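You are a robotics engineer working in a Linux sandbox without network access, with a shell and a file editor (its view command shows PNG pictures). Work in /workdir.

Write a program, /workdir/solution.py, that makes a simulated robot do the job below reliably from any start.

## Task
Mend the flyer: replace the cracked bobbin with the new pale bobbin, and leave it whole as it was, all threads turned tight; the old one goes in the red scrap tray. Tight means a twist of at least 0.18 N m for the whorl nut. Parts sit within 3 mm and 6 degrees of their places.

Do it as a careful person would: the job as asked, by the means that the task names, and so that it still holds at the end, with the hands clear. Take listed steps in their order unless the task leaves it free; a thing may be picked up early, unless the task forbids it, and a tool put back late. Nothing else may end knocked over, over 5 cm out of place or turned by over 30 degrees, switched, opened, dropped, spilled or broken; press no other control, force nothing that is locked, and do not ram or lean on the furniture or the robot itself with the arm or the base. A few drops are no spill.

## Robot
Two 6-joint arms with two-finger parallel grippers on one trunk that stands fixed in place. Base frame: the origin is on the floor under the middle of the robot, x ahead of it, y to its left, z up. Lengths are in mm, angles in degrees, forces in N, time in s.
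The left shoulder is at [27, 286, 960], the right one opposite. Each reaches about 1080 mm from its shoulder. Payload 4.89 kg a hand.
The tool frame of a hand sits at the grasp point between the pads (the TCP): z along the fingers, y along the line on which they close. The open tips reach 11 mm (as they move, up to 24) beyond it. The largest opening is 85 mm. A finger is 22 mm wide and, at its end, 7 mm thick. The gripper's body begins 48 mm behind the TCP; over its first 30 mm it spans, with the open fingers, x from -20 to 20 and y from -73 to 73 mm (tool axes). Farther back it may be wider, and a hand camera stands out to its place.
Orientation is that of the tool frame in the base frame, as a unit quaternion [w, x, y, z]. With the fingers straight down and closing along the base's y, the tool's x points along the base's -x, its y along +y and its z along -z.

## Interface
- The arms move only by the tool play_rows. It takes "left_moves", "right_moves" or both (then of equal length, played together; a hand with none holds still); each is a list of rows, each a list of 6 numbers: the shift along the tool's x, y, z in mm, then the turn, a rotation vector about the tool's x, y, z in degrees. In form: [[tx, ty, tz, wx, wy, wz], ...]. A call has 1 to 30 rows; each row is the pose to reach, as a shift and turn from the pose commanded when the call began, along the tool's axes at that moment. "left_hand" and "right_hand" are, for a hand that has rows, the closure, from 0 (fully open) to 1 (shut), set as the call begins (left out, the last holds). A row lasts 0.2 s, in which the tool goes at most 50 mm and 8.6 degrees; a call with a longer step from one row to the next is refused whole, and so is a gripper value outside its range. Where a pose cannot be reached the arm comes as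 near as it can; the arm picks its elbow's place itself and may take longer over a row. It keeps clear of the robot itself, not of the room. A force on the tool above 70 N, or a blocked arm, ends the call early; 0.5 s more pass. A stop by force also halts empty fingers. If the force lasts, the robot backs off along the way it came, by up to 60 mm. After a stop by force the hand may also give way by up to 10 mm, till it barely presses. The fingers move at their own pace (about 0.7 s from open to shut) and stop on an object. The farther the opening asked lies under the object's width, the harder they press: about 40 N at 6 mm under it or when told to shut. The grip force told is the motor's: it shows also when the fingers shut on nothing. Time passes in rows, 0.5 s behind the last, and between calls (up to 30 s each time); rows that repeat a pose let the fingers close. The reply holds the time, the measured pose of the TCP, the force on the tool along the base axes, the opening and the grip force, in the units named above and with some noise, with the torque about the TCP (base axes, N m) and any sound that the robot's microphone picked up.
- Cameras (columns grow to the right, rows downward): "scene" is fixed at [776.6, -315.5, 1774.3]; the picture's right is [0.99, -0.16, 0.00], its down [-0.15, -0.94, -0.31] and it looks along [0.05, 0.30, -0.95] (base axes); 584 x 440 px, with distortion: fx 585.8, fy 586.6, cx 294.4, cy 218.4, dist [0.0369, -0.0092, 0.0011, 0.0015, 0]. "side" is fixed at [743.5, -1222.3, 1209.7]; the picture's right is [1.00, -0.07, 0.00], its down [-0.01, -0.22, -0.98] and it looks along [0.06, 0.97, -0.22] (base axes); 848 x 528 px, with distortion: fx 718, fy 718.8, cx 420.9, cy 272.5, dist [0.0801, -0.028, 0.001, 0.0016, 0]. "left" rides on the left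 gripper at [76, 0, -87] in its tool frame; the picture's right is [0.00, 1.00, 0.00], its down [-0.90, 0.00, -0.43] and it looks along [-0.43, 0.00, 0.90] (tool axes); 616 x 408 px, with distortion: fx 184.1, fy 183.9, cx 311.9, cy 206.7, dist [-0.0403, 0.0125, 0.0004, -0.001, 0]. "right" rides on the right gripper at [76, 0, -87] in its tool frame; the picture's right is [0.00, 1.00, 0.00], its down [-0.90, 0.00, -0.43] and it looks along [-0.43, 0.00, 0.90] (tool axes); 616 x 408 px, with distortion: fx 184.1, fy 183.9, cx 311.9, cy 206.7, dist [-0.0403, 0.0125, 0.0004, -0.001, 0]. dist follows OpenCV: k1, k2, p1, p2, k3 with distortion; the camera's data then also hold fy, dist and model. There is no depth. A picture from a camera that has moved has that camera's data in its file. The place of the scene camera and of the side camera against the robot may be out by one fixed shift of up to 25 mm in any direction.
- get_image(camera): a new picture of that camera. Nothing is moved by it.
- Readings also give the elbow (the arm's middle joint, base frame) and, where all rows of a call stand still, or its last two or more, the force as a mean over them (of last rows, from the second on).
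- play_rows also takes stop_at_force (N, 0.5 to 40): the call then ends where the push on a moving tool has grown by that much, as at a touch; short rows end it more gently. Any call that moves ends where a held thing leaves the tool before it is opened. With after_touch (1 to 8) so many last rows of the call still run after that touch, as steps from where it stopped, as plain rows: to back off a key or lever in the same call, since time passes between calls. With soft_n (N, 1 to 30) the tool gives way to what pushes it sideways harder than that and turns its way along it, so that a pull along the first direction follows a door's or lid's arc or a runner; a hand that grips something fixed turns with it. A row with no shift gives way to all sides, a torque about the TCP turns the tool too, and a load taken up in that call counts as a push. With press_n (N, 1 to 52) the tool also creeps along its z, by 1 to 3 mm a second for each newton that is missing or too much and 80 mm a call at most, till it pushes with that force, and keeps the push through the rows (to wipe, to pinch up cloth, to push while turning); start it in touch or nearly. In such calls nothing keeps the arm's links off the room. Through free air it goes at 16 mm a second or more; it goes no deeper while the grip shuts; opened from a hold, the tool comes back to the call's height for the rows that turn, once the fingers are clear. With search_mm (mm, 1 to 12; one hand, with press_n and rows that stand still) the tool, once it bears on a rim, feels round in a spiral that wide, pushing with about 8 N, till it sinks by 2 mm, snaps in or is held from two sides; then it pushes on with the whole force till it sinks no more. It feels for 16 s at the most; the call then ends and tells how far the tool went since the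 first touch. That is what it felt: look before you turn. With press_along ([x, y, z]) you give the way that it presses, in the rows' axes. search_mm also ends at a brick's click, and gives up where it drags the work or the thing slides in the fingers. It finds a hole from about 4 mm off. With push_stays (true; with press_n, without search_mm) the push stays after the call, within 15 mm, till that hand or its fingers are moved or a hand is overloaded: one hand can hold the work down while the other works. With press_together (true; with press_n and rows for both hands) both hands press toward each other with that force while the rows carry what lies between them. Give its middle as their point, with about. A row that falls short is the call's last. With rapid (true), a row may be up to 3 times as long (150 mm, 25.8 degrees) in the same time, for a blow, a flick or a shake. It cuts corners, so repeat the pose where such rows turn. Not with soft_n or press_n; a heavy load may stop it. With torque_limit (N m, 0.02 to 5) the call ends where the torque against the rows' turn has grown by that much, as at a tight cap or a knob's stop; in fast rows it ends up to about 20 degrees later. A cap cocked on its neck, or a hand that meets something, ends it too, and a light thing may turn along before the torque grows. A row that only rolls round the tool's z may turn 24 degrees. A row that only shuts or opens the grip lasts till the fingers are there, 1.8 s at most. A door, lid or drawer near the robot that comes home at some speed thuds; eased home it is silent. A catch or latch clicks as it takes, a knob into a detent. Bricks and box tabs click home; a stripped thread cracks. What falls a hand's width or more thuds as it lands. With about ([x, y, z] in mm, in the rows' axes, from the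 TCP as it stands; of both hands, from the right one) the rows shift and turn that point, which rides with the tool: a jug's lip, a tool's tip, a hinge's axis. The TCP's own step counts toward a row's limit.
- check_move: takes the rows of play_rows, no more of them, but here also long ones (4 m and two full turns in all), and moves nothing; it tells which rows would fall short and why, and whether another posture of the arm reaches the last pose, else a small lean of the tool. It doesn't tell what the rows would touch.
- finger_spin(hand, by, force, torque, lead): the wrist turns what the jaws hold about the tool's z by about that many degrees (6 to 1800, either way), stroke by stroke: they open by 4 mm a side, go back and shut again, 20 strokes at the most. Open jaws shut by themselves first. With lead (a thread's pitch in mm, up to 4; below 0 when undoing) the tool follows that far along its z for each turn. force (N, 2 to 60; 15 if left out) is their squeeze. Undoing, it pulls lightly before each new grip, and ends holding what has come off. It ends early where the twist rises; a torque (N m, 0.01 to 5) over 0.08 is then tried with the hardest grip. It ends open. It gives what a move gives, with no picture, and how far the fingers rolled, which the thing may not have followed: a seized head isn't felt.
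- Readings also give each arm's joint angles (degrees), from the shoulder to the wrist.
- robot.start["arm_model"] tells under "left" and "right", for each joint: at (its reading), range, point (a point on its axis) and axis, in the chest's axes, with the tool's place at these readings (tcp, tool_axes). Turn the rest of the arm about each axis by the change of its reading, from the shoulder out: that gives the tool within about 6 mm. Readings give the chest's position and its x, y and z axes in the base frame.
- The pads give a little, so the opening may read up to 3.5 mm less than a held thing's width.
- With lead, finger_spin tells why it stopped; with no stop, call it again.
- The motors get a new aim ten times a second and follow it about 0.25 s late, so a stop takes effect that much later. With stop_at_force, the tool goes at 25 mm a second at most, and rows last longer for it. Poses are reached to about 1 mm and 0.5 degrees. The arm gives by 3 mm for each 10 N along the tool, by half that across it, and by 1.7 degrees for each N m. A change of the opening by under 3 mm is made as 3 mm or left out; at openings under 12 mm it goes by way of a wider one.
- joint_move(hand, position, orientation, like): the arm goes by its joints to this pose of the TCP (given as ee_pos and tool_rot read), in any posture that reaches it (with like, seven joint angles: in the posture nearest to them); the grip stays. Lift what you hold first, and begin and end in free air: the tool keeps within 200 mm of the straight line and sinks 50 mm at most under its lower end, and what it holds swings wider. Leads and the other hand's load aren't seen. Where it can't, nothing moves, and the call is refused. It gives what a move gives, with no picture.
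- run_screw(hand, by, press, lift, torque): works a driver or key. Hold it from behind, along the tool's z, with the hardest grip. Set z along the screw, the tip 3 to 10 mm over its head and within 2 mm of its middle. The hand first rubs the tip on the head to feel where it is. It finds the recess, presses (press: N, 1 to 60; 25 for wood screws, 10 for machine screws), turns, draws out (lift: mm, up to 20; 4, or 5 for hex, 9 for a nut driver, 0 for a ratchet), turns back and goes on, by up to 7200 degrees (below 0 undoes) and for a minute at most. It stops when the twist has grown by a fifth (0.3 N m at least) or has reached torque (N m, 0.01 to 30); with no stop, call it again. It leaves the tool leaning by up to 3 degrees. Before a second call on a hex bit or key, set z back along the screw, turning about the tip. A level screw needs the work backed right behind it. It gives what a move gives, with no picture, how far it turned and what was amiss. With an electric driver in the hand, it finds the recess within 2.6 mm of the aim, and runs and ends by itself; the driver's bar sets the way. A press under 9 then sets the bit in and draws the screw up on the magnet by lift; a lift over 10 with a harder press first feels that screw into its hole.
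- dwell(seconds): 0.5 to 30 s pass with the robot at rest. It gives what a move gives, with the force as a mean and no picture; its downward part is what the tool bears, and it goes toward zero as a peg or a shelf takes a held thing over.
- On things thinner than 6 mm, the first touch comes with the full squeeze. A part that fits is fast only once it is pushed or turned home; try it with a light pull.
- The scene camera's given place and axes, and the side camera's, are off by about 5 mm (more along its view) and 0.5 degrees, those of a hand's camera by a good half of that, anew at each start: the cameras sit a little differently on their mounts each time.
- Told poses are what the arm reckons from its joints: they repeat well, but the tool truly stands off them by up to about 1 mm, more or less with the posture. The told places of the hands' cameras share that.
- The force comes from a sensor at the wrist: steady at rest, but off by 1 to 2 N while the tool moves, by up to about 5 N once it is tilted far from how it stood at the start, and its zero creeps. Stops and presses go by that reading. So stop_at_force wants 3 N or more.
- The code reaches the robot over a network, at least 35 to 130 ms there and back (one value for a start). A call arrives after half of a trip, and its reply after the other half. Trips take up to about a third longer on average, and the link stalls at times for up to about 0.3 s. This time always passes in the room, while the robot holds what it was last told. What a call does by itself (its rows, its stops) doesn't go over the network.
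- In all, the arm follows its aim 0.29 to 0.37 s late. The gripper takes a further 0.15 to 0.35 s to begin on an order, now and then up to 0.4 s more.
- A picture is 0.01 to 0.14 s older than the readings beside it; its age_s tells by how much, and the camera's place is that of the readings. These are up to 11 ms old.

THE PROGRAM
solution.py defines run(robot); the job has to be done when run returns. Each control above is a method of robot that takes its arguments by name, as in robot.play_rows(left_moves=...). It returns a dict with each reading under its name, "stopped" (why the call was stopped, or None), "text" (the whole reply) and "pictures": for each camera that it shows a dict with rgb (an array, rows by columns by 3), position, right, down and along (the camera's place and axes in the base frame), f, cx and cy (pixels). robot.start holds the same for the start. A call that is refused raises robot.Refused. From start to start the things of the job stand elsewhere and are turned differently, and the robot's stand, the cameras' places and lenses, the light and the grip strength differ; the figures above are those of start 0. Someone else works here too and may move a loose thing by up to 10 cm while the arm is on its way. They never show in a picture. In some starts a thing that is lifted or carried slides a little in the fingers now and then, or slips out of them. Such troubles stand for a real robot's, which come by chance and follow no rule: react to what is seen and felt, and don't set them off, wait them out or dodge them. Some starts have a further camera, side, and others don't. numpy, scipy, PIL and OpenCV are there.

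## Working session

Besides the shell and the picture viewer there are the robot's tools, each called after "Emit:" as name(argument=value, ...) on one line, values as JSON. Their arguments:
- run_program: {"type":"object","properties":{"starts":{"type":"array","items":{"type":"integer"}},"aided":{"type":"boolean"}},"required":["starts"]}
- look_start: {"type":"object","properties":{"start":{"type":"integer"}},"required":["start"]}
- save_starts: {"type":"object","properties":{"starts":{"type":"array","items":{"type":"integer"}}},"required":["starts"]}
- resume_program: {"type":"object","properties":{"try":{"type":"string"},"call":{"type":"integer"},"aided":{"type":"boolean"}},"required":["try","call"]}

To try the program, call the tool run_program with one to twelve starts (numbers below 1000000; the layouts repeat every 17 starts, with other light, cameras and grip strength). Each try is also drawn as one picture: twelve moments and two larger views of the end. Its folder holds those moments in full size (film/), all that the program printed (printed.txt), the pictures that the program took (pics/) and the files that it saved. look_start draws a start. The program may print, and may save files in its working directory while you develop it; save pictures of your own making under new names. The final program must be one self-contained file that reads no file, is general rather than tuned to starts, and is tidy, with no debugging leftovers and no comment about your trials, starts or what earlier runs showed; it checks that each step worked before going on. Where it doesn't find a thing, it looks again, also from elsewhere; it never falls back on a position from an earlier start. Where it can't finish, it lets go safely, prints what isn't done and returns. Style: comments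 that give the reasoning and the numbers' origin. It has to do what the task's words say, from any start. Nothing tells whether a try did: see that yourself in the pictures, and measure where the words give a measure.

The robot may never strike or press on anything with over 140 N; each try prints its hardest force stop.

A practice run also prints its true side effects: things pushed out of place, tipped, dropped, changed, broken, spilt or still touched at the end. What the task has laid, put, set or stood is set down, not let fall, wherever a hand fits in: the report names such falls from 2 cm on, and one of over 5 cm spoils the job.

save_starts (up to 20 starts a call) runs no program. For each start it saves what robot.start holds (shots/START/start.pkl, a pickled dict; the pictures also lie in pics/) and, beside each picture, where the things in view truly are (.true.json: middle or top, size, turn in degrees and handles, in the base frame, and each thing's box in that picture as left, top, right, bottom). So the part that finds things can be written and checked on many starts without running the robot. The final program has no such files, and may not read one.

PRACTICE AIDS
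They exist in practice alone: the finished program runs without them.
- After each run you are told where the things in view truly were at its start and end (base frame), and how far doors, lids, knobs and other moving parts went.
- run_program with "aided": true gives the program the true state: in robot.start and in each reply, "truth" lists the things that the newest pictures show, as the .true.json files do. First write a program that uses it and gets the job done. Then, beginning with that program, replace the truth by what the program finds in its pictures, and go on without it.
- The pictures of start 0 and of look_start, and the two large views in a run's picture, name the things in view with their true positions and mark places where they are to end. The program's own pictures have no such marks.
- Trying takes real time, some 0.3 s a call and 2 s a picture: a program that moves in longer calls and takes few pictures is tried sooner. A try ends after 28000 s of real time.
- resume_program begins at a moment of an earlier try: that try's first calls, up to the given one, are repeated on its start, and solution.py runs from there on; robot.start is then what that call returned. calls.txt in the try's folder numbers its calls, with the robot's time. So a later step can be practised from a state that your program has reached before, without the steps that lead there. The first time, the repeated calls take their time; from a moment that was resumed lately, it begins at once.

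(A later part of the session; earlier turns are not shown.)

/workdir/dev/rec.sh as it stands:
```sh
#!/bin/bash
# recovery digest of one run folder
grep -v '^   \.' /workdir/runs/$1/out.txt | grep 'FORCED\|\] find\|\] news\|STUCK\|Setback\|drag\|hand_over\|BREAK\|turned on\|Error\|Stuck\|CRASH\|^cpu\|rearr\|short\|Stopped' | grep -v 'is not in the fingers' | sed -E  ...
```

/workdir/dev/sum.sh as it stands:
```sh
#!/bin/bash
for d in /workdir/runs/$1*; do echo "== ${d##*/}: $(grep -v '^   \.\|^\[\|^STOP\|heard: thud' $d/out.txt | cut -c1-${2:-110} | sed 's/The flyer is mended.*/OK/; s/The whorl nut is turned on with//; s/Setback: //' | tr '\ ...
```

Emit:
run_program(starts=[110,111,112,113,114,115,116,117,118], aided=true)

```text
start 110: the program ran to its end; ended at 1670 s after 810 calls; force stops 0; side effects: flyer worn was dropped, not set down; picture: runs/024_start110/film.png
truly, at the start (base frame, mm): spinning flyer middle [571.0, -10.0, 836.0], turned 6.0 degrees; pale bobbin middle [579.0, 256.0, 788.0], turned 140.0 degrees; grooved whorl middle [570.0, -4.0, 902.0], turned 6.0 degrees; whorl nut middle [570.0, -4.0, 918.0], turned 6.0 degrees; cracked bobbin middle [570.0, -4.0, 844.0], turned 6.0 degrees; red scrap tray top [848.0, -155.0, 752.0], turned -135.0 degrees; flyer leaflet middle [903.0, 140.0, 873.0], turned -44.0 degrees
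truly, at the end (base frame, mm): spinning flyer middle [569.0, -12.0, 836.0], turned 4.0 degrees; pale bobbin middle [570.0, -5.0, 844.0], turned 136.0 degrees; nylon spacer middle [569.0, -5.0, 888.0], turned 8.0 degrees; grooved whorl middle [733.0, -47.0, 757.0], turned -19.0 degrees; whorl nut middle [569.0, -5.0, 918.0], turned 174.0 degrees; cracked bobbin middle [722.0, -52.0, 776.0], turned -166.0 degrees; red scrap tray top [848.0, -155.0, 752.0], turned -136.0 degrees

start 111: the program ran to its end; ended at 1841 s after 1002 calls; force stops 0; side effects: flyer nut on the floor; picture: runs/024_start111/film.png
truly, at the start (base frame, mm): spinning flyer middle [693.0, -88.0, 836.0], turned -92.0 degrees; pale bobbin middle [682.0, 119.0, 788.0], turned -92.0 degrees; nylon spacer middle [699.0, -88.0, 888.0], turned -92.0 degrees; grooved whorl middle [699.0, -88.0, 902.0], turned -92.0 degrees; whorl nut middle [699.0, -88.0, 918.0], turned -92.0 degrees; cracked bobbin middle [699.0, -88.0, 844.0], turned -92.0 degrees; red scrap tray top [944.0, -248.0, 752.0], turned -138.0 degrees
truly, at the end (base frame, mm): spinning flyer middle [693.0, -89.0, 836.0], turned -92.0 degrees; pale bobbin middle [700.0, -89.0, 844.0], turned -114.0 degrees; nylon spacer middle [700.0, -89.0, 888.0], turned -41.0 degrees; grooved whorl middle [700.0, -89.0, 902.0], turned -91.0 degrees; whorl nut middle [336.0, -287.0, 13.0], turned 47.0 degrees; cracked bobbin middle [943.0, -249.0, 792.0], turned -59.0 degrees; red scrap tray top [944.0, -248.0, 752.0], turned -138.0 degrees

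start 112: the program ran to its end; ended at 1099 s after 460 calls; force stops 0; side effects: none; picture: runs/024_start112/film.png
truly, at the start (base frame, mm): spinning flyer middle [715.0, -127.0, 836.0], turned -47.0 degrees; pale bobbin middle [590.0, 114.0, 788.0], turned 174.0 degrees; nylon spacer middle [719.0, -123.0, 888.0], turned -47.0 degrees; grooved whorl middle [719.0, -123.0, 902.0], turned -47.0 degrees; whorl nut middle [719.0, -123.0, 918.0], turned -47.0 degrees; cracked bobbin middle [719.0, -123.0, 844.0], turned -47.0 degrees; red scrap tray top [896.0, -235.0, 752.0], turned -133.0 degrees; blue work board middle [687.0, -107.0, 744.0], turned -43.0 degrees
truly, at the end (base frame, mm): spinning flyer middle [714.0, -128.0, 836.0], turned -47.0 degrees; pale bobbin middle [634.0, 10.0, 776.0], turned -144.0 degrees; nylon spacer middle [431.0, 14.0, 752.0], turned -50.0 degrees; grooved whorl middle [640.0, 13.0, 757.0], turned -59.0 degrees; whorl nut middle [551.0, -16.0, 755.0], turned -35.0 degrees; cracked bobbin middle [894.0, -235.0, 792.0], turned -32.0 degrees; red scrap tray top [896.0, -235.0, 752.0], turned -133.0 degrees

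start 113: the program ran to its end; ended at 1360 s after 718 calls; force stops 0; side effects: none; picture: runs/024_start113/film.png
truly, at the start (base frame, mm): spinning flyer middle [685.0, -18.0, 836.0], turned -97.0 degrees; pale bobbin middle [706.0, 227.0, 788.0], turned -97.0 degrees; nylon spacer middle [692.0, -19.0, 888.0], turned -97.0 degrees; grooved whorl middle [692.0, -19.0, 902.0], turned -97.0 degrees; whorl nut middle [692.0, -19.0, 918.0], turned -97.0 degrees; cracked bobbin middle [692.0, -19.0, 844.0], turned -97.0 degrees; red scrap tray top [935.0, -167.0, 752.0], turned -135.0 degrees
truly, at the end (base frame, mm): spinning flyer middle [685.0, -16.0, 836.0], turned -97.0 degrees; pale bobbin middle [692.0, -18.0, 844.0], turned 38.0 degrees; nylon spacer middle [692.0, -17.0, 888.0], turned -92.0 degrees; grooved whorl middle [692.0, -17.0, 902.0], turned -103.0 degrees; whorl nut middle [692.0, -17.0, 918.0], turned -104.0 degrees; cracked bobbin middle [932.0, -167.0, 792.0], turned -118.0 degrees; red scrap tray top [935.0, -167.0, 752.0], turned -135.0 degrees

start 114: the program ran to its end; ended at 1606 s after 805 calls; force stops 0; side effects: none; picture: runs/024_start114/film.png
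truly, at the start (base frame, mm): spinning flyer middle [608.0, -58.0, 836.0], turned -71.0 degrees; pale bobbin middle [707.0, 117.0, 788.0], turned -81.0 degrees; nylon spacer middle [614.0, -55.0, 888.0], turned -71.0 degrees; grooved whorl middle [614.0, -55.0, 902.0], turned -71.0 degrees; whorl nut middle [614.0, -55.0, 918.0], turned -71.0 degrees; cracked bobbin middle [614.0, -55.0, 844.0], turned -71.0 degrees; red scrap tray top [907.0, -182.0, 752.0], turned -134.0 degrees
truly, at the end (base frame, mm): spinning flyer middle [606.0, -58.0, 836.0], turned -70.0 degrees; pale bobbin middle [612.0, -56.0, 844.0], turned -67.0 degrees; nylon spacer middle [613.0, -56.0, 888.0], turned 167.0 degrees; grooved whorl middle [613.0, -56.0, 902.0], turned -50.0 degrees; whorl nut middle [613.0, -56.0, 918.0], turned 7.0 degrees; cracked bobbin middle [905.0, -183.0, 792.0], turned 17.0 degrees; red scrap tray top [907.0, -182.0, 752.0], turned -134.0 degrees

start 115: the program ran to its end; ended at 1382 s after 709 calls; force stops 0; side effects: none; picture: runs/024_start115/film.png
truly, at the start (base frame, mm): spinning flyer middle [754.0, 172.0, 836.0], turned -103.0 degrees; pale bobbin middle [692.0, 334.0, 788.0], turned -140.0 degrees; grooved whorl middle [760.0, 171.0, 902.0], turned -103.0 degrees; whorl nut middle [760.0, 171.0, 918.0], turned -103.0 degrees; cracked bobbin middle [760.0, 171.0, 844.0], turned -103.0 degrees; red scrap tray top [948.0, -37.0, 752.0], turned -137.0 degrees
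truly, at the end (base frame, mm): spinning flyer middle [754.0, 170.0, 836.0], turned -104.0 degrees; pale bobbin middle [761.0, 169.0, 844.0], turned -97.0 degrees; grooved whorl middle [760.0, 168.0, 902.0], turned -124.0 degrees; whorl nut middle [760.0, 169.0, 918.0], turned -130.0 degrees; cracked bobbin middle [946.0, -39.0, 792.0], turned -99.0 degrees; red scrap tray top [948.0, -38.0, 752.0], turned -137.0 degrees

start 116: the program ran to its end; ended at 384 s after 189 calls; force stops 0; side effects: flyer whorl is still touched; picture: runs/024_start116/film.png
truly, at the start (base frame, mm): spinning flyer middle [726.0, 5.0, 836.0], turned -23.0 degrees; pale bobbin middle [606.0, 237.0, 788.0], turned 135.0 degrees; nylon spacer middle [728.0, 11.0, 888.0], turned -23.0 degrees; grooved whorl middle [728.0, 11.0, 902.0], turned -23.0 degrees; whorl nut middle [728.0, 11.0, 918.0], turned -23.0 degrees; cracked bobbin middle [728.0, 11.0, 844.0], turned -23.0 degrees; red scrap tray top [871.0, -117.0, 752.0], turned -136.0 degrees
truly, at the end (base frame, mm): spinning flyer middle [725.0, 5.0, 836.0], turned -18.0 degrees; pale bobbin middle [607.0, 237.0, 788.0], turned 135.0 degrees; nylon spacer middle [727.0, 10.0, 888.0], turned -18.0 degrees; grooved whorl middle [496.0, 36.0, 1085.0], turned 91.0 degrees; whorl nut middle [562.0, 111.0, 755.0], turned -48.0 degrees; cracked bobbin middle [727.0, 10.0, 844.0], turned -18.0 degrees; red scrap tray top [871.0, -116.0, 752.0], turned -136.0 degrees; blue work board middle [668.0, 21.0, 744.0], turned -46.0 degrees

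start 117: the program ran to its end; ended at 1327 s after 657 calls; force stops 0; side effects: none; picture: runs/024_start117/film.png
truly, at the start (base frame, mm): spinning flyer middle [798.0, -75.0, 836.0], turned -38.0 degrees; pale bobbin middle [712.0, 109.0, 788.0], turned -151.0 degrees; nylon spacer middle [802.0, -70.0, 888.0], turned -38.0 degrees; grooved whorl middle [802.0, -70.0, 902.0], turned -38.0 degrees; whorl nut middle [802.0, -70.0, 918.0], turned -38.0 degrees; cracked bobbin middle [802.0, -70.0, 844.0], turned -38.0 degrees; red scrap tray top [909.0, -193.0, 752.0], turned -132.0 degrees; blue work board middle [697.0, -69.0, 744.0], turned -42.0 degrees
truly, at the end (base frame, mm): spinning flyer middle [798.0, -76.0, 836.0], turned -39.0 degrees; pale bobbin middle [803.0, -71.0, 844.0], turned 12.0 degrees; nylon spacer middle [802.0, -71.0, 888.0], turned -16.0 degrees; grooved whorl middle [802.0, -70.0, 902.0], turned -39.0 degrees; whorl nut middle [802.0, -71.0, 918.0], turned -140.0 degrees; cracked bobbin middle [906.0, -193.0, 792.0], turned -39.0 degrees; red scrap tray top [909.0, -193.0, 752.0], turned -132.0 degrees

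start 118: the program ran to its end; ended at 1092 s after 578 calls; force stops 0; side effects: none; picture: runs/024_start118/film.png
truly, at the start (base frame, mm): spinning flyer middle [720.0, 0.0, 836.0], turned -21.0 degrees; pale bobbin middle [652.0, 272.0, 788.0], turned -97.0 degrees; nylon spacer middle [723.0, 6.0, 888.0], turned -21.0 degrees; grooved whorl middle [723.0, 6.0, 902.0], turned -21.0 degrees; whorl nut middle [723.0, 6.0, 918.0], turned -21.0 degrees; cracked bobbin middle [723.0, 6.0, 844.0], turned -21.0 degrees; red scrap tray top [985.0, -125.0, 752.0], turned -133.0 degrees
truly, at the end (base frame, mm): spinning flyer middle [721.0, 1.0, 836.0], turned -21.0 degrees; pale bobbin middle [723.0, 7.0, 844.0], turned -123.0 degrees; nylon spacer middle [724.0, 7.0, 888.0], turned 12.0 degrees; grooved whorl middle [723.0, 7.0, 902.0], turned 43.0 degrees; whorl nut middle [724.0, 7.0, 918.0], turned 23.0 degrees; cracked bobbin middle [969.0, -113.0, 792.0], turned -132.0 degrees; red scrap tray top [985.0, -125.0, 752.0], turned -133.0 degrees
```

```bash
cd /workdir && dev/sum.sh 024
```

```text
== 024_start110: D D D D STUCK the cracked bobbin is nowhere to be seen|D D the fingers met something on their way to the grooved whorl.|the fingers met something on their way to the grooved whorl.|the fingers met something on their way to the grooved whorl.|the fingers met something on their way to the grooved whorl.|the fingers met something on their way to the grooved whorl.|the fingers met something on their way to the grooved whorl.|the fingers met something on their way to the grooved whorl.|STUCK 7 tries with the grooved whorl have failed|D  0.37 N m.|cpu 431 calls 806 pics 192 clock 1670.1| taps 3
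== 024_start111: D D D D D D D the grooved whorl does not go onto the spindle.|D STUCK the whorl nut is nowhere to be seen|cpu 585 calls 997 pics 224 clock 1840.5| taps 52
== 024_start112: D D D D D STUCK the pale bobbin is nowhere to be seen|cpu 407 calls 459 pics 109 clock 1098.9| taps 0
== 024_start113: D the whorl nut is not in the fingers.|the whorl nut is not in the fingers.|D D D D D D D  0.41 N m.|cpu 286 calls 714 pics 145 clock 1360.4| taps 15
== 024_start114: D D D D D D the grooved whorl is not in the fingers.|D D  0.40 N m.|cpu 409 calls 800 pics 182 clock 1606.0| taps 6
== 024_start115: D D D D D D D D  0.38 N m.|cpu 336 calls 704 pics 159 clock 1382.4| taps 4
== 024_start116: D D the grooved whorl is not in the fingers.|NOTE 183 move<travel<set_down left hand out of reach, approached as far as the arm can: row 12 (row 12: the ar|the left arm fell short of [481. 108. 985.].|NOTE 184 move<travel<set_down left hand out of reach, approached as far as the arm can: row 1 (row 1: the arm |the left arm fell short of [481. 108. 985.].|NOTE 185 move<travel<set_down left hand out of reach, approached as far as the arm can: row 1 (row 1: the arm |the left arm fell short of [481. 108. 985.].|NOTE 186 move<travel<set_down left hand out of reach, approached as far as the arm can: row 1 (row 1: the arm |the left arm fell short of [481. 108. 985.].|NOTE 187 move<travel<set_down left hand out of reach, approached as far as the arm can: row 1 (row 1: the arm |the left arm fell short of [481. 108. 985.].|STUCK 7 tries with the grooved whorl have failed|NOTE 188 move<travel<set_d taps 0
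== 024_start117: D D D D D the pale bobbin is not in the fingers.|D D D the whorl nut is not in the fingers.| 0.37 N m.|cpu 276 calls 652 pics 142 clock 1326.8| taps 6
== 024_start118: D D D D D D D D  0.37 N m.|cpu 186 calls 572 pics 130 clock 1091.9| taps 4
```

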